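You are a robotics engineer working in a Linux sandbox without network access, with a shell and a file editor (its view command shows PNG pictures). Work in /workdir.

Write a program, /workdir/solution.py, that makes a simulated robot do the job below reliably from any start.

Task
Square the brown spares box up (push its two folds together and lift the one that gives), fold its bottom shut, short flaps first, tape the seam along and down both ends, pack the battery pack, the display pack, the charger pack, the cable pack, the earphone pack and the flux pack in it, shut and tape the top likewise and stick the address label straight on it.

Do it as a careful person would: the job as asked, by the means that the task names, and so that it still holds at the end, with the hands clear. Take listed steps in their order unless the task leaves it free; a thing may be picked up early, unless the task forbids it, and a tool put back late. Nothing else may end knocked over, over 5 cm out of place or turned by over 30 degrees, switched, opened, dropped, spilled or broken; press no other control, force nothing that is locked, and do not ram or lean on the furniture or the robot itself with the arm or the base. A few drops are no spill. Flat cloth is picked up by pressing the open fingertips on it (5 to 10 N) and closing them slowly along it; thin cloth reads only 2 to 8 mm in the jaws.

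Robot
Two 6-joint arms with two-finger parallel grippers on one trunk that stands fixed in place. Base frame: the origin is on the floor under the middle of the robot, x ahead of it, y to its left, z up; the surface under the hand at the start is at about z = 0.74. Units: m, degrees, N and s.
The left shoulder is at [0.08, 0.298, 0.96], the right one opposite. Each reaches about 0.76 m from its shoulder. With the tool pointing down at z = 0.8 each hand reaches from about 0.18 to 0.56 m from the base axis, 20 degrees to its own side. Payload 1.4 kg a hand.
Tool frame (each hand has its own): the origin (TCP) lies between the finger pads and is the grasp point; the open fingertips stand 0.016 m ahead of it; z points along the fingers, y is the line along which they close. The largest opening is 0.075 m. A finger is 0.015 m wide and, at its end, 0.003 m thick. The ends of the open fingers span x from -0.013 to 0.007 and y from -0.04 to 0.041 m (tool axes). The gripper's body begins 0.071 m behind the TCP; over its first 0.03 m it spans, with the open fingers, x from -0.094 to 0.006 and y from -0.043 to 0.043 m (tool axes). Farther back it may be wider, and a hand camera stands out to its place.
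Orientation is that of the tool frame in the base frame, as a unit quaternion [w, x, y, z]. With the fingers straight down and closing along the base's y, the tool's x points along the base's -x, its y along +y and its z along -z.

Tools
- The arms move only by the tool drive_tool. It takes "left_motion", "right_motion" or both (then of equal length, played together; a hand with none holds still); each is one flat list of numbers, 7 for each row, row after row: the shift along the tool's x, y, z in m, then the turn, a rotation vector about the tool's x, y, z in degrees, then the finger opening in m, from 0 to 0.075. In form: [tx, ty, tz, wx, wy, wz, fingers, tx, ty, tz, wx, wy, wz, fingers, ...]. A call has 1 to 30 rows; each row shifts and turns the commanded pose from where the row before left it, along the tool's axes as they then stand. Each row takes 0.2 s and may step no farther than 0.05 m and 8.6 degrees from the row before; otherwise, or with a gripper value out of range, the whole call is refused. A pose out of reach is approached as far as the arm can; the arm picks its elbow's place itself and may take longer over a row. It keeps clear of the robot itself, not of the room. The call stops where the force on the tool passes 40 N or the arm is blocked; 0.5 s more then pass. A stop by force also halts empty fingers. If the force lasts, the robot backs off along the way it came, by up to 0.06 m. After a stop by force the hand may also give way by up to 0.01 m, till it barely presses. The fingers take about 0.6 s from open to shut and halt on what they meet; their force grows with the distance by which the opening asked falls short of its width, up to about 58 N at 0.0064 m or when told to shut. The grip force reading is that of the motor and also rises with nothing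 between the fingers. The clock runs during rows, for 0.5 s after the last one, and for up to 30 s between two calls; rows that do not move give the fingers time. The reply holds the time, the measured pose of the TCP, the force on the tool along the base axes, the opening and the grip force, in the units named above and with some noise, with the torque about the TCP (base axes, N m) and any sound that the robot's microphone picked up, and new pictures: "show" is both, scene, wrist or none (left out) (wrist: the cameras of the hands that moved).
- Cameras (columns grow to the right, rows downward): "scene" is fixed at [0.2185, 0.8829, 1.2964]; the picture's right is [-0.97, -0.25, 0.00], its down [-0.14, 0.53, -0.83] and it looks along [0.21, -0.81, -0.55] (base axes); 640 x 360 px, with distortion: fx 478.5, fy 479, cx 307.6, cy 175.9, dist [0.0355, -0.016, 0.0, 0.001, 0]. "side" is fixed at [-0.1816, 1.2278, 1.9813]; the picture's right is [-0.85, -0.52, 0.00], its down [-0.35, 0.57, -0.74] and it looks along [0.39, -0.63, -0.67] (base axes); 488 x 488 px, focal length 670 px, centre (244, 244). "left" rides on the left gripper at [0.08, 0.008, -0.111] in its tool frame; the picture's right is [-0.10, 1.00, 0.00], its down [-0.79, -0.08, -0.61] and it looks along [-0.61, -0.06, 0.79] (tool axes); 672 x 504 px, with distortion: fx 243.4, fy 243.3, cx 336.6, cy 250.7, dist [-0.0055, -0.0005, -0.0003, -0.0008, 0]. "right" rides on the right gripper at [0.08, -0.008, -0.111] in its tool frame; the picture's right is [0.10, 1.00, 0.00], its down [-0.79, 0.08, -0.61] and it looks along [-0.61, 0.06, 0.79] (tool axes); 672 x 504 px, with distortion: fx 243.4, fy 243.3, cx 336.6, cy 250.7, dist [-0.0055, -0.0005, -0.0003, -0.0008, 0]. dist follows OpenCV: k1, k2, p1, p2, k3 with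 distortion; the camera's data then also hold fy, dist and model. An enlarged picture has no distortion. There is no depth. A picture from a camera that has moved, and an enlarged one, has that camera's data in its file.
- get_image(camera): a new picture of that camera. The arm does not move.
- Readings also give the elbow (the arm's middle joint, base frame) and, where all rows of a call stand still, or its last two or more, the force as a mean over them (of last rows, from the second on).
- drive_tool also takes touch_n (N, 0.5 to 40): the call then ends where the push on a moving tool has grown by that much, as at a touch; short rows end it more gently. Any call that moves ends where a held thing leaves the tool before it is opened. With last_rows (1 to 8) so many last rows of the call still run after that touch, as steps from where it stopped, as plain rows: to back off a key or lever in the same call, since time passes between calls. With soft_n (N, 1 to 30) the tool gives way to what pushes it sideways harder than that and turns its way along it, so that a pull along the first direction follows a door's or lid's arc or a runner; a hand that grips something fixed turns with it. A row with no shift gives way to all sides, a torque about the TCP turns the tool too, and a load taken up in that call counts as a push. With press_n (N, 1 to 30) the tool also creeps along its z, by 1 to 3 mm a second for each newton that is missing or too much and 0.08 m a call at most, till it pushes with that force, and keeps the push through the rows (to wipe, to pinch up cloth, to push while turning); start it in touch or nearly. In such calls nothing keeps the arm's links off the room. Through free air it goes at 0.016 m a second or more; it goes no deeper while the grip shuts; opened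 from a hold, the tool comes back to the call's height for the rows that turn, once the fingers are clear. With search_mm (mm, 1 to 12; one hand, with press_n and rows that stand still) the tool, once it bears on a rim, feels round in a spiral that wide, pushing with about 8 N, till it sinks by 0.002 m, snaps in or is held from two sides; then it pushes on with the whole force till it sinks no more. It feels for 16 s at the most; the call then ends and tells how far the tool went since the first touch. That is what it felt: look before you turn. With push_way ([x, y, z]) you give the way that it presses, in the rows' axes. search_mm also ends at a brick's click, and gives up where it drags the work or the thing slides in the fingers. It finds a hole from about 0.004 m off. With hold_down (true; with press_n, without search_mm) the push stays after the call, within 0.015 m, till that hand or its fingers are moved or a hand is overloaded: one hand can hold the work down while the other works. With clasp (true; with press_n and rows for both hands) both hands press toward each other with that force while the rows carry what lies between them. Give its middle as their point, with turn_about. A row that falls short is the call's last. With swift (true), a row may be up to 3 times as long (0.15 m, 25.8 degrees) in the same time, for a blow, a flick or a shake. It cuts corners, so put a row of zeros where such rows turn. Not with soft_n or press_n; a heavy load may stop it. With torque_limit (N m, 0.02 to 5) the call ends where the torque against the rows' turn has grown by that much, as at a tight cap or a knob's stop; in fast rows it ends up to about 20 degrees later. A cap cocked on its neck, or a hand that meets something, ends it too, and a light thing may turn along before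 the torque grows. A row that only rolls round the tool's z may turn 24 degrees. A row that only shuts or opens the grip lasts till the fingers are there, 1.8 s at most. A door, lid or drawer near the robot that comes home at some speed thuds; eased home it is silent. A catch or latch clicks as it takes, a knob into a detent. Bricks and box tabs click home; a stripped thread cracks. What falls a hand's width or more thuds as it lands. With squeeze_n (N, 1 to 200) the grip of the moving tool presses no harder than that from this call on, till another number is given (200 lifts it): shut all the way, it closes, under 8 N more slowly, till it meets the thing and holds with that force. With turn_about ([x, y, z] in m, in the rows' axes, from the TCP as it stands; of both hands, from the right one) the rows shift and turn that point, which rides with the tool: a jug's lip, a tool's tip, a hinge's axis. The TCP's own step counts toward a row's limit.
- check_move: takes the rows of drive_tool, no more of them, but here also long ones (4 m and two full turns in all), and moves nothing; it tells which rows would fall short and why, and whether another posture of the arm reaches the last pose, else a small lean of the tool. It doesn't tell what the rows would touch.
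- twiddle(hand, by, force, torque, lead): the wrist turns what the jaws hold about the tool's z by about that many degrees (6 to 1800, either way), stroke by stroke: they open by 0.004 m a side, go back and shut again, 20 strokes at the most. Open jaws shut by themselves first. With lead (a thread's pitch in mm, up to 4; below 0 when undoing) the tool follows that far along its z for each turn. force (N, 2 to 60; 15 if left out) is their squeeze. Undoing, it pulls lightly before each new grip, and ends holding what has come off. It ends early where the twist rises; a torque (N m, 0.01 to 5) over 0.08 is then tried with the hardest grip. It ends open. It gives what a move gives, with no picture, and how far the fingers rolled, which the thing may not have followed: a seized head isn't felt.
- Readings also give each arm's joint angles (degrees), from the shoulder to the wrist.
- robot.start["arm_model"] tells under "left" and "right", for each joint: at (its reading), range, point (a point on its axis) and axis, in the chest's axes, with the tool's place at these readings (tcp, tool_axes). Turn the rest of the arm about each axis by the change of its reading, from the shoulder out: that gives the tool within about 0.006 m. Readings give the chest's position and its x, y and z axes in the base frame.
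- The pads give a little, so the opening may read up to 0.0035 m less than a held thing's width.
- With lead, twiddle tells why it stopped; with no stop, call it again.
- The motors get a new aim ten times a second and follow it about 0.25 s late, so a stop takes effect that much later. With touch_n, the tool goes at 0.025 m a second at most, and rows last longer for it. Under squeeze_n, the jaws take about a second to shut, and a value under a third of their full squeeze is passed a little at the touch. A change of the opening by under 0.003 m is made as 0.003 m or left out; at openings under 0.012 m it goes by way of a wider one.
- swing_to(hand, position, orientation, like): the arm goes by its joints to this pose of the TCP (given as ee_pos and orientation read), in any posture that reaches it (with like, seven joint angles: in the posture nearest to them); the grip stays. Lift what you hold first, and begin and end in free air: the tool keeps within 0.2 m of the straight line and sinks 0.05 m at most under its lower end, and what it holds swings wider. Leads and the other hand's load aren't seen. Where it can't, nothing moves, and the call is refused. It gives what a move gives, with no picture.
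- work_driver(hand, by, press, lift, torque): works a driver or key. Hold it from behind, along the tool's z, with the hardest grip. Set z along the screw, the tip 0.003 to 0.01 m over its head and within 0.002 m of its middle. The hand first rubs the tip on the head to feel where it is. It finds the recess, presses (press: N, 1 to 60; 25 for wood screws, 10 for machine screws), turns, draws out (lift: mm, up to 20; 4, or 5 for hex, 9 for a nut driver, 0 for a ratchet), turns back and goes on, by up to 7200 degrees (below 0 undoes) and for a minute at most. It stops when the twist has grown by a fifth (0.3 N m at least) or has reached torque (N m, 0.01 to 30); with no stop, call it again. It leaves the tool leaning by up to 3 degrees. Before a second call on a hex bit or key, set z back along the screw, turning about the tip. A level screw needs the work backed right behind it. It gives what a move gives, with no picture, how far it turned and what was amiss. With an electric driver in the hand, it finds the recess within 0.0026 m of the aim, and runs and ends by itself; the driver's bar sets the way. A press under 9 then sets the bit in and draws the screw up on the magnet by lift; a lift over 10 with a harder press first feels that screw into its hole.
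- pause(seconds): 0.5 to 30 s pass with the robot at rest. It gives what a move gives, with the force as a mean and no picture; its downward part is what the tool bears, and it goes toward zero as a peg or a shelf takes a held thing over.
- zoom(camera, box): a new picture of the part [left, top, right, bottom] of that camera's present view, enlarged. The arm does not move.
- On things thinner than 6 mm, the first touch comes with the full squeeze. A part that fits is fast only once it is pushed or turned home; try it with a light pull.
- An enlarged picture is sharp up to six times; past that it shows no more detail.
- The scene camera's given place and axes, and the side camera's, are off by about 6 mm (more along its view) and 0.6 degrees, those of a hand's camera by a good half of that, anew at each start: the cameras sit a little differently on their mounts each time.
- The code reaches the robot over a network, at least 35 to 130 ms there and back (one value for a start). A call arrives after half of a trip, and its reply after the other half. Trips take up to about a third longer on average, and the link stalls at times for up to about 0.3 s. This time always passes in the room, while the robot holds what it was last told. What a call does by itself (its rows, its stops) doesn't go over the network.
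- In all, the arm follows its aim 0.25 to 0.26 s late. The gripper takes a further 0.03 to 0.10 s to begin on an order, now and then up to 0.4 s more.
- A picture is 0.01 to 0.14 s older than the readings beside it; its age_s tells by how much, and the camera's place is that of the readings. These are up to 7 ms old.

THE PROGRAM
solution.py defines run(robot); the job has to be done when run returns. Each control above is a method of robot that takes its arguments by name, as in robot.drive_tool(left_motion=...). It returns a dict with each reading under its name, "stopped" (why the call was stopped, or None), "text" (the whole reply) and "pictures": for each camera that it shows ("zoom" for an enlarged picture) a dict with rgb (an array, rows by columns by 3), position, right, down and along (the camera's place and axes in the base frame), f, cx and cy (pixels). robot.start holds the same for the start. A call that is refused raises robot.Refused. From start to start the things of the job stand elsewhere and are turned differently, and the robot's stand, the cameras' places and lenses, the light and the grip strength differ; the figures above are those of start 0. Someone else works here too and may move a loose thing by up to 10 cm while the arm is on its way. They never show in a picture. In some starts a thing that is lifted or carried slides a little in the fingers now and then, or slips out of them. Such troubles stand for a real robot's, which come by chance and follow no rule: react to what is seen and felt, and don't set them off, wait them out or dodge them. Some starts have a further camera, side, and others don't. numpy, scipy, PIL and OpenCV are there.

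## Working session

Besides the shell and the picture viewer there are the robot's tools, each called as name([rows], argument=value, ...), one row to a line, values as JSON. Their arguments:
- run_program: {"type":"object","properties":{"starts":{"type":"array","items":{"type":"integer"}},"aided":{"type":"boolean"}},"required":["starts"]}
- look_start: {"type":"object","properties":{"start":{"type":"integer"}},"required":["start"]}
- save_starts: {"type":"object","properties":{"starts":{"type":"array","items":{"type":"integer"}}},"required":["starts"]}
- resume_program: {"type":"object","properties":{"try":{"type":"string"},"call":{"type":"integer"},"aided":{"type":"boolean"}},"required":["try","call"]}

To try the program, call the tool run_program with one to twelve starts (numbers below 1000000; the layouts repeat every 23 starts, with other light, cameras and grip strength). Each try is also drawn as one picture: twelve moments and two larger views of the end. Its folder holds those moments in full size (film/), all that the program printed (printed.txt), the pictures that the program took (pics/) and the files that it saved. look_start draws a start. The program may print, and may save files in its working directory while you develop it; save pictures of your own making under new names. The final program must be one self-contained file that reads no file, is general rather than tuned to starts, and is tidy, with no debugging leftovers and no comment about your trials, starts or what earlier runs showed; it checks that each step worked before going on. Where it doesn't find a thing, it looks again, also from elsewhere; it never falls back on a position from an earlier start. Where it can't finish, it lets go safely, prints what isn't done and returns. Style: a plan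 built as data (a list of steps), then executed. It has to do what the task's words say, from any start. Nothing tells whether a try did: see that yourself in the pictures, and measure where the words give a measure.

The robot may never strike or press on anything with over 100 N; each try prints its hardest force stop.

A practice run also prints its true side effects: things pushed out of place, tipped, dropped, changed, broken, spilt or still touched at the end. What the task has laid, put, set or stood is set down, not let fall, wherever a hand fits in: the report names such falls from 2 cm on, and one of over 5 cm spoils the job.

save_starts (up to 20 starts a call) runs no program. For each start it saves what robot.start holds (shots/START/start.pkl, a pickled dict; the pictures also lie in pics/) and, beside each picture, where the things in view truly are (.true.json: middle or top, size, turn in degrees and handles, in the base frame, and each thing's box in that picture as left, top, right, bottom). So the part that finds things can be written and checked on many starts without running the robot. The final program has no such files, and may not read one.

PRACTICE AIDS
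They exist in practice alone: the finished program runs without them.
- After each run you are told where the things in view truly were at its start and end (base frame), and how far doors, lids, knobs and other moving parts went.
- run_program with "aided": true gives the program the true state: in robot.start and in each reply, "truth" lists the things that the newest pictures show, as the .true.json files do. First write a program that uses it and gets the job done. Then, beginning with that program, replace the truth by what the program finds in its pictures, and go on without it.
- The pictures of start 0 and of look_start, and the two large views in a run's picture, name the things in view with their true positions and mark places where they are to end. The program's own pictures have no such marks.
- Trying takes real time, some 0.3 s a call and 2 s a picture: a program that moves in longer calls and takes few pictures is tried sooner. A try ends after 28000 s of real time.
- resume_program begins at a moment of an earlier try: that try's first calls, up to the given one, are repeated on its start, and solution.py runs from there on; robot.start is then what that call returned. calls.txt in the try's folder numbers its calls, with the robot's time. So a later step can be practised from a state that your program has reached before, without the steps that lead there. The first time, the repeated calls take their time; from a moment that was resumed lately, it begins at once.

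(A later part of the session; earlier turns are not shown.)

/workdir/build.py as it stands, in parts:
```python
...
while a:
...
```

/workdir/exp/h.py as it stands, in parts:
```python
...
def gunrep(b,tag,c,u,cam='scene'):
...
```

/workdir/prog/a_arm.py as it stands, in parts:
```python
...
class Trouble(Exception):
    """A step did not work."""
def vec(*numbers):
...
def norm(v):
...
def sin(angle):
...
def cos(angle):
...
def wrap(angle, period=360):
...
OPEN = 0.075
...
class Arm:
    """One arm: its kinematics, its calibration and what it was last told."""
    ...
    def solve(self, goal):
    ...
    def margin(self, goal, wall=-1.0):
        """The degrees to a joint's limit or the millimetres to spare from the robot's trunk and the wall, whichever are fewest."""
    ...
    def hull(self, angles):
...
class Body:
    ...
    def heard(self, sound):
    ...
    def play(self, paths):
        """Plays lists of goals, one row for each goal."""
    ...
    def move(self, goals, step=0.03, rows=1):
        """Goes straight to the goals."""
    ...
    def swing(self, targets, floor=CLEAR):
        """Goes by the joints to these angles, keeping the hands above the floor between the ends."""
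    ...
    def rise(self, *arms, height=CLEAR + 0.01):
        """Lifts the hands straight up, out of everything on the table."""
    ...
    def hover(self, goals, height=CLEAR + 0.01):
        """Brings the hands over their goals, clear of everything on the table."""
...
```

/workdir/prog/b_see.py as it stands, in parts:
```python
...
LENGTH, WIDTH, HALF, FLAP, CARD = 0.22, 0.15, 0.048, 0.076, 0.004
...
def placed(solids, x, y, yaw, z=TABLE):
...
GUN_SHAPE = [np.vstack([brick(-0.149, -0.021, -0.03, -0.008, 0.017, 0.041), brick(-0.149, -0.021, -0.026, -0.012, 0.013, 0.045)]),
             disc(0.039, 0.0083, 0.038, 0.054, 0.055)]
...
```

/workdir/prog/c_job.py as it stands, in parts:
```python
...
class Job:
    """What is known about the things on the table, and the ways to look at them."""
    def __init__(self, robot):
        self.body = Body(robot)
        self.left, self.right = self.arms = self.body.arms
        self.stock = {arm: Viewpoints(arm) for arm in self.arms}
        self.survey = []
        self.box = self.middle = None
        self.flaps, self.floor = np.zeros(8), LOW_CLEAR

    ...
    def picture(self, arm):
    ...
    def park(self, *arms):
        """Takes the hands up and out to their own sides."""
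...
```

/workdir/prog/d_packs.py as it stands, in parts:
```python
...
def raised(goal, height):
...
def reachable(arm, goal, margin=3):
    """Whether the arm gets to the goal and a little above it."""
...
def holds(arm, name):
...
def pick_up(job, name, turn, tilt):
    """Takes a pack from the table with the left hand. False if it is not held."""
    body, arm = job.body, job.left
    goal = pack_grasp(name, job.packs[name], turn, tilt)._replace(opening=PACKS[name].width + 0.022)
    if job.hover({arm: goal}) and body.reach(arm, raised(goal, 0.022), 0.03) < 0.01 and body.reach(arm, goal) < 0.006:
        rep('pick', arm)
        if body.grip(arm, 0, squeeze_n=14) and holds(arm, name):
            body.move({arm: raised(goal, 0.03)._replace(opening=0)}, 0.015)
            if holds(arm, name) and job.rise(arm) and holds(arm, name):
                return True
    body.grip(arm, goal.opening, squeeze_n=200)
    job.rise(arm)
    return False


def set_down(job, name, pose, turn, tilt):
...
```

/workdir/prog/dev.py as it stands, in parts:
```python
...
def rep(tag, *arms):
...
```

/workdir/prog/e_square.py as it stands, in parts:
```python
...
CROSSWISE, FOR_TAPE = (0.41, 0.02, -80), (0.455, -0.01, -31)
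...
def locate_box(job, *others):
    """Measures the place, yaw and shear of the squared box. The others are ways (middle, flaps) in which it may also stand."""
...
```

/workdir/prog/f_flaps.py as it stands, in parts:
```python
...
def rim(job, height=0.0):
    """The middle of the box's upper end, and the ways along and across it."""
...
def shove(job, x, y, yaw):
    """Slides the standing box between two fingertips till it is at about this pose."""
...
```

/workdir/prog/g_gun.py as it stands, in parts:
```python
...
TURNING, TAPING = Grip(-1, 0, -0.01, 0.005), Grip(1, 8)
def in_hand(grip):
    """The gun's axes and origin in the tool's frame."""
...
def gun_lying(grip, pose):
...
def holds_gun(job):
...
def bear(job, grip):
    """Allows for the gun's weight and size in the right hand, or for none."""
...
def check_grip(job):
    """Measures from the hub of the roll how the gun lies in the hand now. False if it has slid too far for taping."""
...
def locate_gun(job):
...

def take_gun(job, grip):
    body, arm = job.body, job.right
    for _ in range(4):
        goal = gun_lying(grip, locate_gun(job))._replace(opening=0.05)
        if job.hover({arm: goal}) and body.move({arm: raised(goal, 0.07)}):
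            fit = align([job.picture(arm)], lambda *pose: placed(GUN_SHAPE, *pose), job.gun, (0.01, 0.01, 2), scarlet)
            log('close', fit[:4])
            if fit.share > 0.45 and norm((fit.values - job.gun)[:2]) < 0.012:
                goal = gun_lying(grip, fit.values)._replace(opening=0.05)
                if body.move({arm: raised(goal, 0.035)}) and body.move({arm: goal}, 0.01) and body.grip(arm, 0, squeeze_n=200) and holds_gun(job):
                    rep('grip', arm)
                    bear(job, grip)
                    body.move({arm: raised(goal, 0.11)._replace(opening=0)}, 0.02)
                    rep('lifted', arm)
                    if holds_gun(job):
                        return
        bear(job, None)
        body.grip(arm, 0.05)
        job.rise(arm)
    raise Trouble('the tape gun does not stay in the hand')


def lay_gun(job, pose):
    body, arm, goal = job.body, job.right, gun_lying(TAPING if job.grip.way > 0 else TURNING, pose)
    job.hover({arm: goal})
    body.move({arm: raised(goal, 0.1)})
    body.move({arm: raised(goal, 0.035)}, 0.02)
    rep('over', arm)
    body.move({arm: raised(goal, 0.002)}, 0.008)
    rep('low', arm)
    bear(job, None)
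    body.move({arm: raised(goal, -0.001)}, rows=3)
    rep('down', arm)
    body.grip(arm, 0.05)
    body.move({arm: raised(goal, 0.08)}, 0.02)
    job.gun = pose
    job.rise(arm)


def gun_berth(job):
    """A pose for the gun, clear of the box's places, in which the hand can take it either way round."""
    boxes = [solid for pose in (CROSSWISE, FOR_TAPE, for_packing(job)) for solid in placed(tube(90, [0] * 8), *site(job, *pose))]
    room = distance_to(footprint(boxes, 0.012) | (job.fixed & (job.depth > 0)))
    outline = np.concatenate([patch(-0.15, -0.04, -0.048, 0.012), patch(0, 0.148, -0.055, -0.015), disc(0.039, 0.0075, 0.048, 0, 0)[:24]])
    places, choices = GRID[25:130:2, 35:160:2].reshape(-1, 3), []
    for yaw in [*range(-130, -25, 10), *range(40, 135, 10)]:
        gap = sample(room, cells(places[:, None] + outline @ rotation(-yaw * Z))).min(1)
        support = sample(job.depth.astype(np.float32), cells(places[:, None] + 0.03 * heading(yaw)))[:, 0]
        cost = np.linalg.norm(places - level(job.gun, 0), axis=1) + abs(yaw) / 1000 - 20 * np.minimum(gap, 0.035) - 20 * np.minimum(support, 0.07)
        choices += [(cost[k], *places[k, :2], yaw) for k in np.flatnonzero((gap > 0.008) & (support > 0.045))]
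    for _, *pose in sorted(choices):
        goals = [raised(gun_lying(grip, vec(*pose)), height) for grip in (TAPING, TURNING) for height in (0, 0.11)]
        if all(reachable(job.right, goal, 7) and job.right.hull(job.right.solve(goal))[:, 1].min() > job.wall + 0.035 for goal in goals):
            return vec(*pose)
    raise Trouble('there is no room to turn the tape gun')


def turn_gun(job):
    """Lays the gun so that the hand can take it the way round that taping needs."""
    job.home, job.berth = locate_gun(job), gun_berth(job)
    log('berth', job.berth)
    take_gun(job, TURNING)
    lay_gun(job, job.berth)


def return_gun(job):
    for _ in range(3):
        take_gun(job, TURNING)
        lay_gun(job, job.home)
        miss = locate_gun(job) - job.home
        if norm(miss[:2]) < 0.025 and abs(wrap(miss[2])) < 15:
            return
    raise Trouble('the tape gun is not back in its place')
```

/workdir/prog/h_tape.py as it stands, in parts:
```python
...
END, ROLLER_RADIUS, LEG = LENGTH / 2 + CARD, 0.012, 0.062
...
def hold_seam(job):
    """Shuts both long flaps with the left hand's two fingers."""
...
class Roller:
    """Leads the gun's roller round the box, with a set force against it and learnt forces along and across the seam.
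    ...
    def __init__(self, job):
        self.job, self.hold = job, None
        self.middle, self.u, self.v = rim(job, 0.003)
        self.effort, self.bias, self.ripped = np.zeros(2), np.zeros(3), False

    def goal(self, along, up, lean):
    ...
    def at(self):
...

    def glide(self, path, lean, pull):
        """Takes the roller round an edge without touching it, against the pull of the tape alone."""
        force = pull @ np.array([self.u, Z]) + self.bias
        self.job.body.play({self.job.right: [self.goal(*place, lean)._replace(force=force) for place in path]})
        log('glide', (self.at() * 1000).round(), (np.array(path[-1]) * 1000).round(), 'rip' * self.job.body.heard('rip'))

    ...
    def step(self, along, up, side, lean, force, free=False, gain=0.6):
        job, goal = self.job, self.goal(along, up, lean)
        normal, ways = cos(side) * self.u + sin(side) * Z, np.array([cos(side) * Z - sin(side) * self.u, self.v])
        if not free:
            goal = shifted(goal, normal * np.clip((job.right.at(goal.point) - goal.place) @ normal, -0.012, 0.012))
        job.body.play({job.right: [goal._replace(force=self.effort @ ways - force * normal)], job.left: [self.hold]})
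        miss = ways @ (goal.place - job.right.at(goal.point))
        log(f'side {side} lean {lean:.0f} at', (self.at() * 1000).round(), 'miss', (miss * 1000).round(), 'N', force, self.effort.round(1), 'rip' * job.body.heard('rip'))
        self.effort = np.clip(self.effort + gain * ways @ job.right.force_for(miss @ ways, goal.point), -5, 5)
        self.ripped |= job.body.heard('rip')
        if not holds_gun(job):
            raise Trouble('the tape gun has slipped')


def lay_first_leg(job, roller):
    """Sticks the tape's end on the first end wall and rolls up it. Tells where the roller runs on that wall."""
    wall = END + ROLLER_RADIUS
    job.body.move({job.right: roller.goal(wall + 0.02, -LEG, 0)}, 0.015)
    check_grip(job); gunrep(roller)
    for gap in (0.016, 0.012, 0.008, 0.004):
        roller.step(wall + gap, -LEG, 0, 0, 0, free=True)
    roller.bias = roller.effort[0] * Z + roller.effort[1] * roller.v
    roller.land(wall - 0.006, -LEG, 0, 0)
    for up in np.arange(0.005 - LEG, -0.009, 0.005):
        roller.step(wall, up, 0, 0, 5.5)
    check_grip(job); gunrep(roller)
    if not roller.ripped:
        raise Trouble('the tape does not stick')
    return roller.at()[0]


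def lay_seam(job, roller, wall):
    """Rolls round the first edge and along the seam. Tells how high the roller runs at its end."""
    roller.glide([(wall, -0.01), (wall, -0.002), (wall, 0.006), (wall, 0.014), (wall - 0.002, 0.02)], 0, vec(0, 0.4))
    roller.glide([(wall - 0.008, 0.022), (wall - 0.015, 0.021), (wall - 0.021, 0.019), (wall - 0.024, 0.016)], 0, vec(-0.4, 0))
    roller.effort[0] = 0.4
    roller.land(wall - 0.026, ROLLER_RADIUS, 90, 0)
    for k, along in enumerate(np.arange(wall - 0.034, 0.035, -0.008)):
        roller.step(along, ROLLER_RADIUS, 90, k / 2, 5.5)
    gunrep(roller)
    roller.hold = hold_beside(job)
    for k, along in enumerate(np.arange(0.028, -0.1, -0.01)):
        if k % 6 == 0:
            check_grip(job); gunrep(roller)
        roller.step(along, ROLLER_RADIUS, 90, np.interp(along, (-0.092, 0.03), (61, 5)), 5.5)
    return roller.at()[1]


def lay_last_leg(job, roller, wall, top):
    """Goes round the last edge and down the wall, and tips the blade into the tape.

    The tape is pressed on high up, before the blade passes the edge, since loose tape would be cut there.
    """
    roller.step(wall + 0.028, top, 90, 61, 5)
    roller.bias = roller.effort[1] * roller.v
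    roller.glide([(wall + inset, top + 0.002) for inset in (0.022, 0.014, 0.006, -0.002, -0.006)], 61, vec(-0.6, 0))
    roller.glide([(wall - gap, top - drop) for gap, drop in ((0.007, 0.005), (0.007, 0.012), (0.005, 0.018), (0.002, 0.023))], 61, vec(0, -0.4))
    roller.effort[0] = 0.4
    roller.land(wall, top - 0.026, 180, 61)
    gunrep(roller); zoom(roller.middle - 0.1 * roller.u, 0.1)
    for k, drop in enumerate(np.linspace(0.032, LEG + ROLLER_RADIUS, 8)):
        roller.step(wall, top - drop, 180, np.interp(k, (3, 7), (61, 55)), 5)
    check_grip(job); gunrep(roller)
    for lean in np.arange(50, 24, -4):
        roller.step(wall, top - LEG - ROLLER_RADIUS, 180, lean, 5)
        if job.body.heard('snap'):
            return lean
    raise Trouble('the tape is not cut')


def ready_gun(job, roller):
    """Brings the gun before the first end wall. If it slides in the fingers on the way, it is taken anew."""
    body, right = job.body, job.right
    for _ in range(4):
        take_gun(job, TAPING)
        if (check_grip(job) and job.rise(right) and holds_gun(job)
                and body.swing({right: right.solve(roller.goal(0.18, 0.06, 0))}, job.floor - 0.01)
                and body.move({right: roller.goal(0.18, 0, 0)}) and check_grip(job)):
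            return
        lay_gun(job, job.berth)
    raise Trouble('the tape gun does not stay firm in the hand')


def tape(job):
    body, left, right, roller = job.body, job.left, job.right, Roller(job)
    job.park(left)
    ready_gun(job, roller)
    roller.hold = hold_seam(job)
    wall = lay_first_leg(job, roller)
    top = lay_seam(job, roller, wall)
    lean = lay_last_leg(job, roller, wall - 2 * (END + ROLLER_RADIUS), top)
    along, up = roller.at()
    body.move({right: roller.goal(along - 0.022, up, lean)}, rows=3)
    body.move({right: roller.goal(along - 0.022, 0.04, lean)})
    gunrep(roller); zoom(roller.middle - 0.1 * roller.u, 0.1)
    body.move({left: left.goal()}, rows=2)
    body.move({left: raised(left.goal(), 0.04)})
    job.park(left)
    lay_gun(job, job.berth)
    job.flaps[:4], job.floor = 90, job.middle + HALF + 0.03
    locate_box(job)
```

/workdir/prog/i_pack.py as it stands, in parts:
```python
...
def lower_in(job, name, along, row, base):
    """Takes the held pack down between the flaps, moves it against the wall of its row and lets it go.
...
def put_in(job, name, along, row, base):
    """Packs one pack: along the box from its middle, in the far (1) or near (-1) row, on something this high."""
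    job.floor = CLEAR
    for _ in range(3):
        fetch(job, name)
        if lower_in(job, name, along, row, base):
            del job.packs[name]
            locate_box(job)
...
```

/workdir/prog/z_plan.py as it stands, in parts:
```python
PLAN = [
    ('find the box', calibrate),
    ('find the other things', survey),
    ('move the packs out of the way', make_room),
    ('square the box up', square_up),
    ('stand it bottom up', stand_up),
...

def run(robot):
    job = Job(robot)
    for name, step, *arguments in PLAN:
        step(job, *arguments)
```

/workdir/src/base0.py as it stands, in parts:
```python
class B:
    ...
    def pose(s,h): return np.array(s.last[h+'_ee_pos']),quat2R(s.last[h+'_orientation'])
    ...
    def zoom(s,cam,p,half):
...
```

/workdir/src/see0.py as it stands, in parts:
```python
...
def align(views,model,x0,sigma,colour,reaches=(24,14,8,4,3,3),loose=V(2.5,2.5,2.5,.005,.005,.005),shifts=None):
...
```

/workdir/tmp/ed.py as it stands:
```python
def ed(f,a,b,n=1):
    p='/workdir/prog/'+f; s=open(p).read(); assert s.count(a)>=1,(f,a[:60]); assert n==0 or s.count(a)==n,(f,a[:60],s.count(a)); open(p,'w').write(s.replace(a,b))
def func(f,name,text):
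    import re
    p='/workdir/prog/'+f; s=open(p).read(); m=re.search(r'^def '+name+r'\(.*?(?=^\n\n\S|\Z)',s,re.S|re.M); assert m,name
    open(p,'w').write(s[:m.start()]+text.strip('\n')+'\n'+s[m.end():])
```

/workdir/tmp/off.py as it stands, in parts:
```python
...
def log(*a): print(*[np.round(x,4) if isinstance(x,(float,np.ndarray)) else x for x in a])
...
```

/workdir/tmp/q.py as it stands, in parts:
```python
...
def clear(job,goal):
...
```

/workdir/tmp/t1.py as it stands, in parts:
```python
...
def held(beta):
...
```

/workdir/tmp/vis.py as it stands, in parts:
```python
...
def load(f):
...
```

```bash
cd /workdir && python3 - <<'E'
exec(open('tmp/ed.py').read())
func('g_gun.py','take_gun','''
def gun_in_reach(job, grip, pose, margin=1):
    return all(job.right.margin(raised(gun_lying(grip, pose), height), job.wall) > margin for height in (0, 0.06, 0.12))


def take_gun(job, grip):
    """Lifts the gun by its handle from where it was last seen. False if it is not held."""
    body, arm = job.body, job.right
    goal = gun_lying(grip, job.gun)._replace(opening=0.05)
    if job.hover({arm: goal}) and body.move({arm: raised(goal, 0.07)}):
        fit = align([job.picture(arm)], lambda *pose: placed(GUN_SHAPE, *pose), job.gun, (0.01, 0.01, 2), scarlet)
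        log('close', fit[:4])
        if fit.share > 0.45 and norm((fit.values - job.gun)[:2]) < 0.012:
            goal = gun_lying(grip, fit.values)._replace(opening=0.05)
            if body.move({arm: raised(goal, 0.035)}) and body.move({arm: goal}, 0.01) and body.grip(arm, 0, squeeze_n=200) and holds_gun(job):
                rep('grip', arm)
                bear(job, grip)
                body.move({arm: raised(goal, 0.11)._replace(opening=0)}, 0.02)
                rep('lifted', arm)
                if holds_gun(job):
                    return True
    bear(job, None)
    body.grip(arm, 0.05)
    job.rise(arm)
    return False
''')
func('g_gun.py','lay_gun','''
def lay_gun(job, pose):
    """Lays the held gun on the table. False if it slipped out on the way."""
    body, arm, goal = job.body, job.right, gun_lying(TAPING if job.grip.way > 0 else TURNING, pose)
    if holds_gun(job):
        job.hover({arm: goal})
    for height, step in ((0.1, 0.03), (0.035, 0.02), (0.003, 0.008)):
        if holds_gun(job):
            body.move({arm: raised(goal, height)}, step)
            rep(height, arm)
    laid = holds_gun(job)
    job.gun = pose if laid else vec(*arm.at(in_hand(job.grip)[1])[:2], pose[2])
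    bear(job, None)
    body.move({arm: arm.goal()}, rows=3)
    rep('down', arm)
    body.grip(arm, 0.045)
    body.move({arm: raised(arm.goal(), 0.06 * laid)}, 0.02)
    job.rise(arm)
    return laid
''')
ed('g_gun.py','''        goals = [raised(gun_lying(grip, vec(*pose)), height) for grip in (TAPING, TURNING) for height in (0, 0.11)]
        if all(reachable(job.right, goal, 7) and job.right.hull(job.right.solve(goal))[:, 1].min() > job.wall + 0.035 for goal in goals):
            return vec(*pose)''','''        if all(gun_in_reach(job, grip, vec(*pose), 9) for grip in (TAPING, TURNING)):
            return vec(*pose)''')
func('g_gun.py','turn_gun','''
def move_gun(job, pose):
    """Lays the gun at this pose, by way of its berth if no one grip reaches there."""
    laid = False
    for _ in range(8):
        miss = locate_gun(job) - pose
        if laid and norm(miss[:2]) < 0.02 and abs(wrap(miss[2])) < 12:
            return
        grip = max((TURNING, TAPING), key=lambda grip: (gun_in_reach(job, grip, job.gun), gun_in_reach(job, grip, pose)))
        laid = take_gun(job, grip) and lay_gun(job, pose if grip is TURNING else job.berth)
    raise Trouble('the tape gun does not get to its place')


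def turn_gun(job):
    """Lays the gun so that the hand can take it the way round that taping needs."""
    job.home, job.berth = locate_gun(job), gun_berth(job)
    log('berth', job.berth)
    move_gun(job, job.berth)
''')
func('g_gun.py','return_gun','''
def return_gun(job):
    move_gun(job, job.home)
''')
func('h_tape.py','ready_gun','''
def ready_gun(job):
    """Brings the gun before the first end wall. If it slides in the fingers on the way, it is taken anew."""
    body, right = job.body, job.right
    for _ in range(6):
        job.park(job.left)
        if not gun_in_reach(job, TAPING, locate_gun(job)):
            move_gun(job, job.berth)
        if take_gun(job, TAPING):
            roller = Roller(job)
            if (check_grip(job) and job.rise(right) and holds_gun(job)
                    and body.swing({right: right.solve(roller.goal(0.18, 0.06, 0))}, job.floor - 0.01)
                    and body.move({right: roller.goal(0.18, 0, 0)}) and check_grip(job)):
                return roller
            lay_gun(job, job.berth)
        locate_box(job)
    raise Trouble('the tape gun does not stay firm in the hand')
''')
ed('h_tape.py','''    body, left, right, roller = job.body, job.left, job.right, Roller(job)
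    job.park(left)
    ready_gun(job, roller)
''','''    body, left, right, roller = job.body, job.left, job.right, ready_gun(job)
''')
E
cat > tmp/t.py <<'E'
exec(open('/workdir/tmp/off.py').read())
J=pickle.load(open('/workdir/tmp/jobs.pkl','rb'))
print(type(J), type(next(iter(J.values())) if isinstance(J,dict) else J[0]))
class O: pass
for s,d in J.items():
    j=O(); j.__dict__.update(d); j.left,j.right=j.arms=Arm('left',1),Arm('right',-1); t=time.time()
    try: b=gun_berth(j).round(3)
    except Trouble as e: b=e
    print(s,round(j.edge,2),round(j.wall,2),j.gun.round(2),gun_in_reach(j,TURNING,j.gun),b,round(time.time()-t,1))
E
python3 tmp/t.py
```

```text
<class 'dict'> <class 'dict'>
0 0.28 -0.49 [ 0.46 -0.24  0.01] True [ 0.48  -0.272 60.   ] 0.2
1 0.19 -0.53 [ 0.45 -0.28 -6.03] True [ 0.416 -0.304 60.   ] 0.2
2 0.29 -0.54 [ 0.49 -0.35  0.15] True [ 0.488 -0.352 50.   ] 0.2
4 0.19 -0.44 [ 0.37 -0.21 -3.41] True [  0.368  -0.216 -40.   ] 0.2
5 0.28 -0.54 [ 0.48 -0.28 -8.46] True [ 0.472 -0.28  60.   ] 0.2
6 0.18 -0.53 [ 0.36 -0.3   5.99] True [ 0.36  -0.296 50.   ] 0.2
8 0.22 -0.49 [ 0.41 -0.24 -4.62] True [  0.384  -0.232 -50.   ] 0.2
9 0.34 -0.44 [ 0.52 -0.2   0.63] True [  0.424  -0.2   -40.   ] 0.2
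10 0.18 -0.48 [ 0.38 -0.23 -1.45] True [  0.344  -0.192 -50.   ] 0.2
11 0.33 -0.43 [ 0.54 -0.17 -0.54] True [  0.416  -0.2   -40.   ] 0.2
3 0.19 -0.53 [ 0.39 -0.29  2.87] True [ 0.392 -0.304 50.   ] 0.2
7 0.19 -0.49 [ 0.39 -0.25  2.53] True [  0.352  -0.248 -60.   ] 0.2
14 0.28 -0.44 [ 0.48 -0.2  -0.65] True [  0.384  -0.216 -40.   ] 0.2
15 0.18 -0.53 [ 0.37 -0.3  23.44] True [ 0.376 -0.304 50.   ] 0.2
17 0.14 -0.43 [ 0.37 -0.19  2.33] True [  0.32   -0.216 -60.   ] 0.2
20 0.14 -0.49 [ 0.39 -0.23 -6.81] True [  0.384  -0.224 -40.   ] 0.2
21 0.24 -0.59 [  0.43  -0.34 -13.51] True [ 0.424 -0.336 50.   ] 0.2
22 0.27 -0.59 [ 0.47 -0.35  2.25] True [ 0.472 -0.344 50.   ] 0.2
```

```bash
cd /workdir && python3 - <<'E'
exec(open('tmp/ed.py').read())
ed('h_tape.py','''        self.job, self.hold = job, None
        self.middle, self.u, self.v = rim(job, 0.003)
        self.effort, self.bias, self.ripped = np.zeros(2), np.zeros(3), False
''','''        self.job, self.hold, self.side, self.lean = job, None, 0, 0
        self.middle, self.u, self.v = rim(job, 0.003)
        self.effort, self.bias, self.ripped, self.cut = np.zeros(2), np.zeros(3), False, False
''')
ed('h_tape.py','''    def glide(self, path, lean, pull):
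        """Takes the roller round an edge without touching it, against the pull of the tape alone."""
        force = pull @ np.array([self.u, Z]) + self.bias
        self.job.body.play({self.job.right: [self.goal(*place, lean)._replace(force=force) for place in path]})
''','''    def play(self, goals):
        """Moves the gun, and listens for the tape coming off its roll or parting."""
        job = self.job
        if self.cut or not holds_gun(job):
            raise Trouble('the tape has parted too soon' if self.cut else 'the tape gun has slipped')
        job.body.play({job.right: goals, job.left: [self.hold] * len(goals)})
        self.ripped, self.cut = self.ripped or job.body.heard('rip'), job.body.heard('snap')

    def check_feed(self):
        if not self.ripped:
            raise Trouble('the tape does not stick')
        self.ripped = False

    def leave(self):
        """Takes the gun off the box and above it."""
        along, up = self.at() + 0.022 * vec(cos(self.side), sin(self.side))
        for height in (up, max(up, 0.045)):
            self.job.body.move({self.job.right: self.goal(along, height, self.lean)}, rows=3)

    def glide(self, path, lean, pull):
        """Takes the roller round an edge without touching it, against the pull of the tape alone."""
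        force = pull @ np.array([self.u, Z]) + self.bias
        self.play([self.goal(*place, lean)._replace(force=force) for place in path])
''')
ed('h_tape.py','''        job, goal = self.job, self.goal(along, up, lean)
''','''        job, goal, self.side, self.lean = self.job, self.goal(along, up, lean), side, lean
''')
ed('h_tape.py','''        job.body.play({job.right: [goal._replace(force=self.effort @ ways - force * normal)], job.left: [self.hold]})
''','''        self.play([goal._replace(force=self.effort @ ways - force * normal)])
''')
ed('h_tape.py','''        self.ripped |= job.body.heard('rip')
        if not holds_gun(job):
            raise Trouble('the tape gun has slipped')
''','')
ed('h_tape.py','''    if not roller.ripped:
        raise Trouble('the tape does not stick')
    return roller.at()[0]''','''    roller.check_feed()
    return roller.at()[0]''')
ed('h_tape.py','''(61, 5)), 5.5)
    return roller.at()[1]''','''(61, 5)), 5.5)
    roller.check_feed()
    return roller.at()[1]''')
ed('h_tape.py','''        if job.body.heard('snap'):
            return lean
''','''        if roller.cut:
            return
''')
func('h_tape.py','tape','''
def lay_strip(job):
    """Lays one strip over the seam and both ends, and puts the gun down. Tells what went wrong, if anything."""
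    body, left, roller, fault = job.body, job.left, ready_gun(job), None
    roller.hold = hold_seam(job)
    try:
        wall = lay_first_leg(job, roller)
        lay_last_leg(job, roller, wall - 2 * (END + ROLLER_RADIUS), lay_seam(job, roller, wall))
    except Trouble as trouble:
        fault = trouble
        log('FAULT', trouble)
    roller.leave()
    gunrep(roller); zoom(roller.middle - 0.1 * roller.u, 0.1)
    body.move({left: left.goal()}, rows=2)
    body.move({left: raised(left.goal(), 0.04)})
    job.park(left)
    lay_gun(job, job.berth)
    return fault


def tape(job):
    """Tapes the seam, and again if the strip was not whole or the flaps have come up."""
    ajar, shut = job.flaps, vec(90, 90, 90, 90, *job.flaps[4:])
    for _ in range(3):
        fault, job.flaps = lay_strip(job), shut
        locate_box(job, (job.middle, ajar))
        if not fault and job.flaps is shut:
            job.floor = job.middle + HALF + 0.03
            return
        shove(job, *FOR_TAPE)
    raise fault or Trouble('the tape does not hold the flaps')
''')
ed('z_plan.py','''def run(robot):
    job = Job(robot)
    for name, step, *arguments in PLAN:
        step(job, *arguments)
''','''def give_up(job):
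    """Sets down whatever is held and takes both hands clear."""
    if job.grip:
        lay_gun(job, job.berth)
    if job.carried:
        set_down(job, *job.carried)
    for arm in job.arms:
        job.body.grip(arm, OPEN, squeeze_n=200)
    job.park(*job.arms)


def run(robot):
    job = Job(robot)
    for number, (name, step, *arguments) in enumerate(PLAN):
        try:
            step(job, *arguments)
        except (Trouble, robot.Refused) as trouble:
            print(f'Could not {name}: {trouble}.')
            print('Not done: ' + '; '.join(entry[0] for entry in PLAN[number:]) + '.')
            give_up(job)
            return
    print('The box is packed, taped and labelled.')
''')
ed('c_job.py',"self.box = self.middle = None","self.box = self.middle = self.grip = self.carried = None")
ed('d_packs.py','''            if holds(arm, name) and job.rise(arm) and holds(arm, name):
                return True''','''            if holds(arm, name) and job.rise(arm) and holds(arm, name):
                job.carried = name, job.packs[name], turn, tilt
                return True''')
ed('d_packs.py','''    job.rise(arm)
    job.packs[name] = pose
''','''    job.rise(arm)
    job.packs[name], job.carried = pose, None
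''')
ed('i_pack.py','''        if lower_in(job, name, along, row, base):
''','''        packed, job.carried = lower_in(job, name, along, row, base), None
        if packed:
''')
E
./build.py
```

```text
(no output)
```

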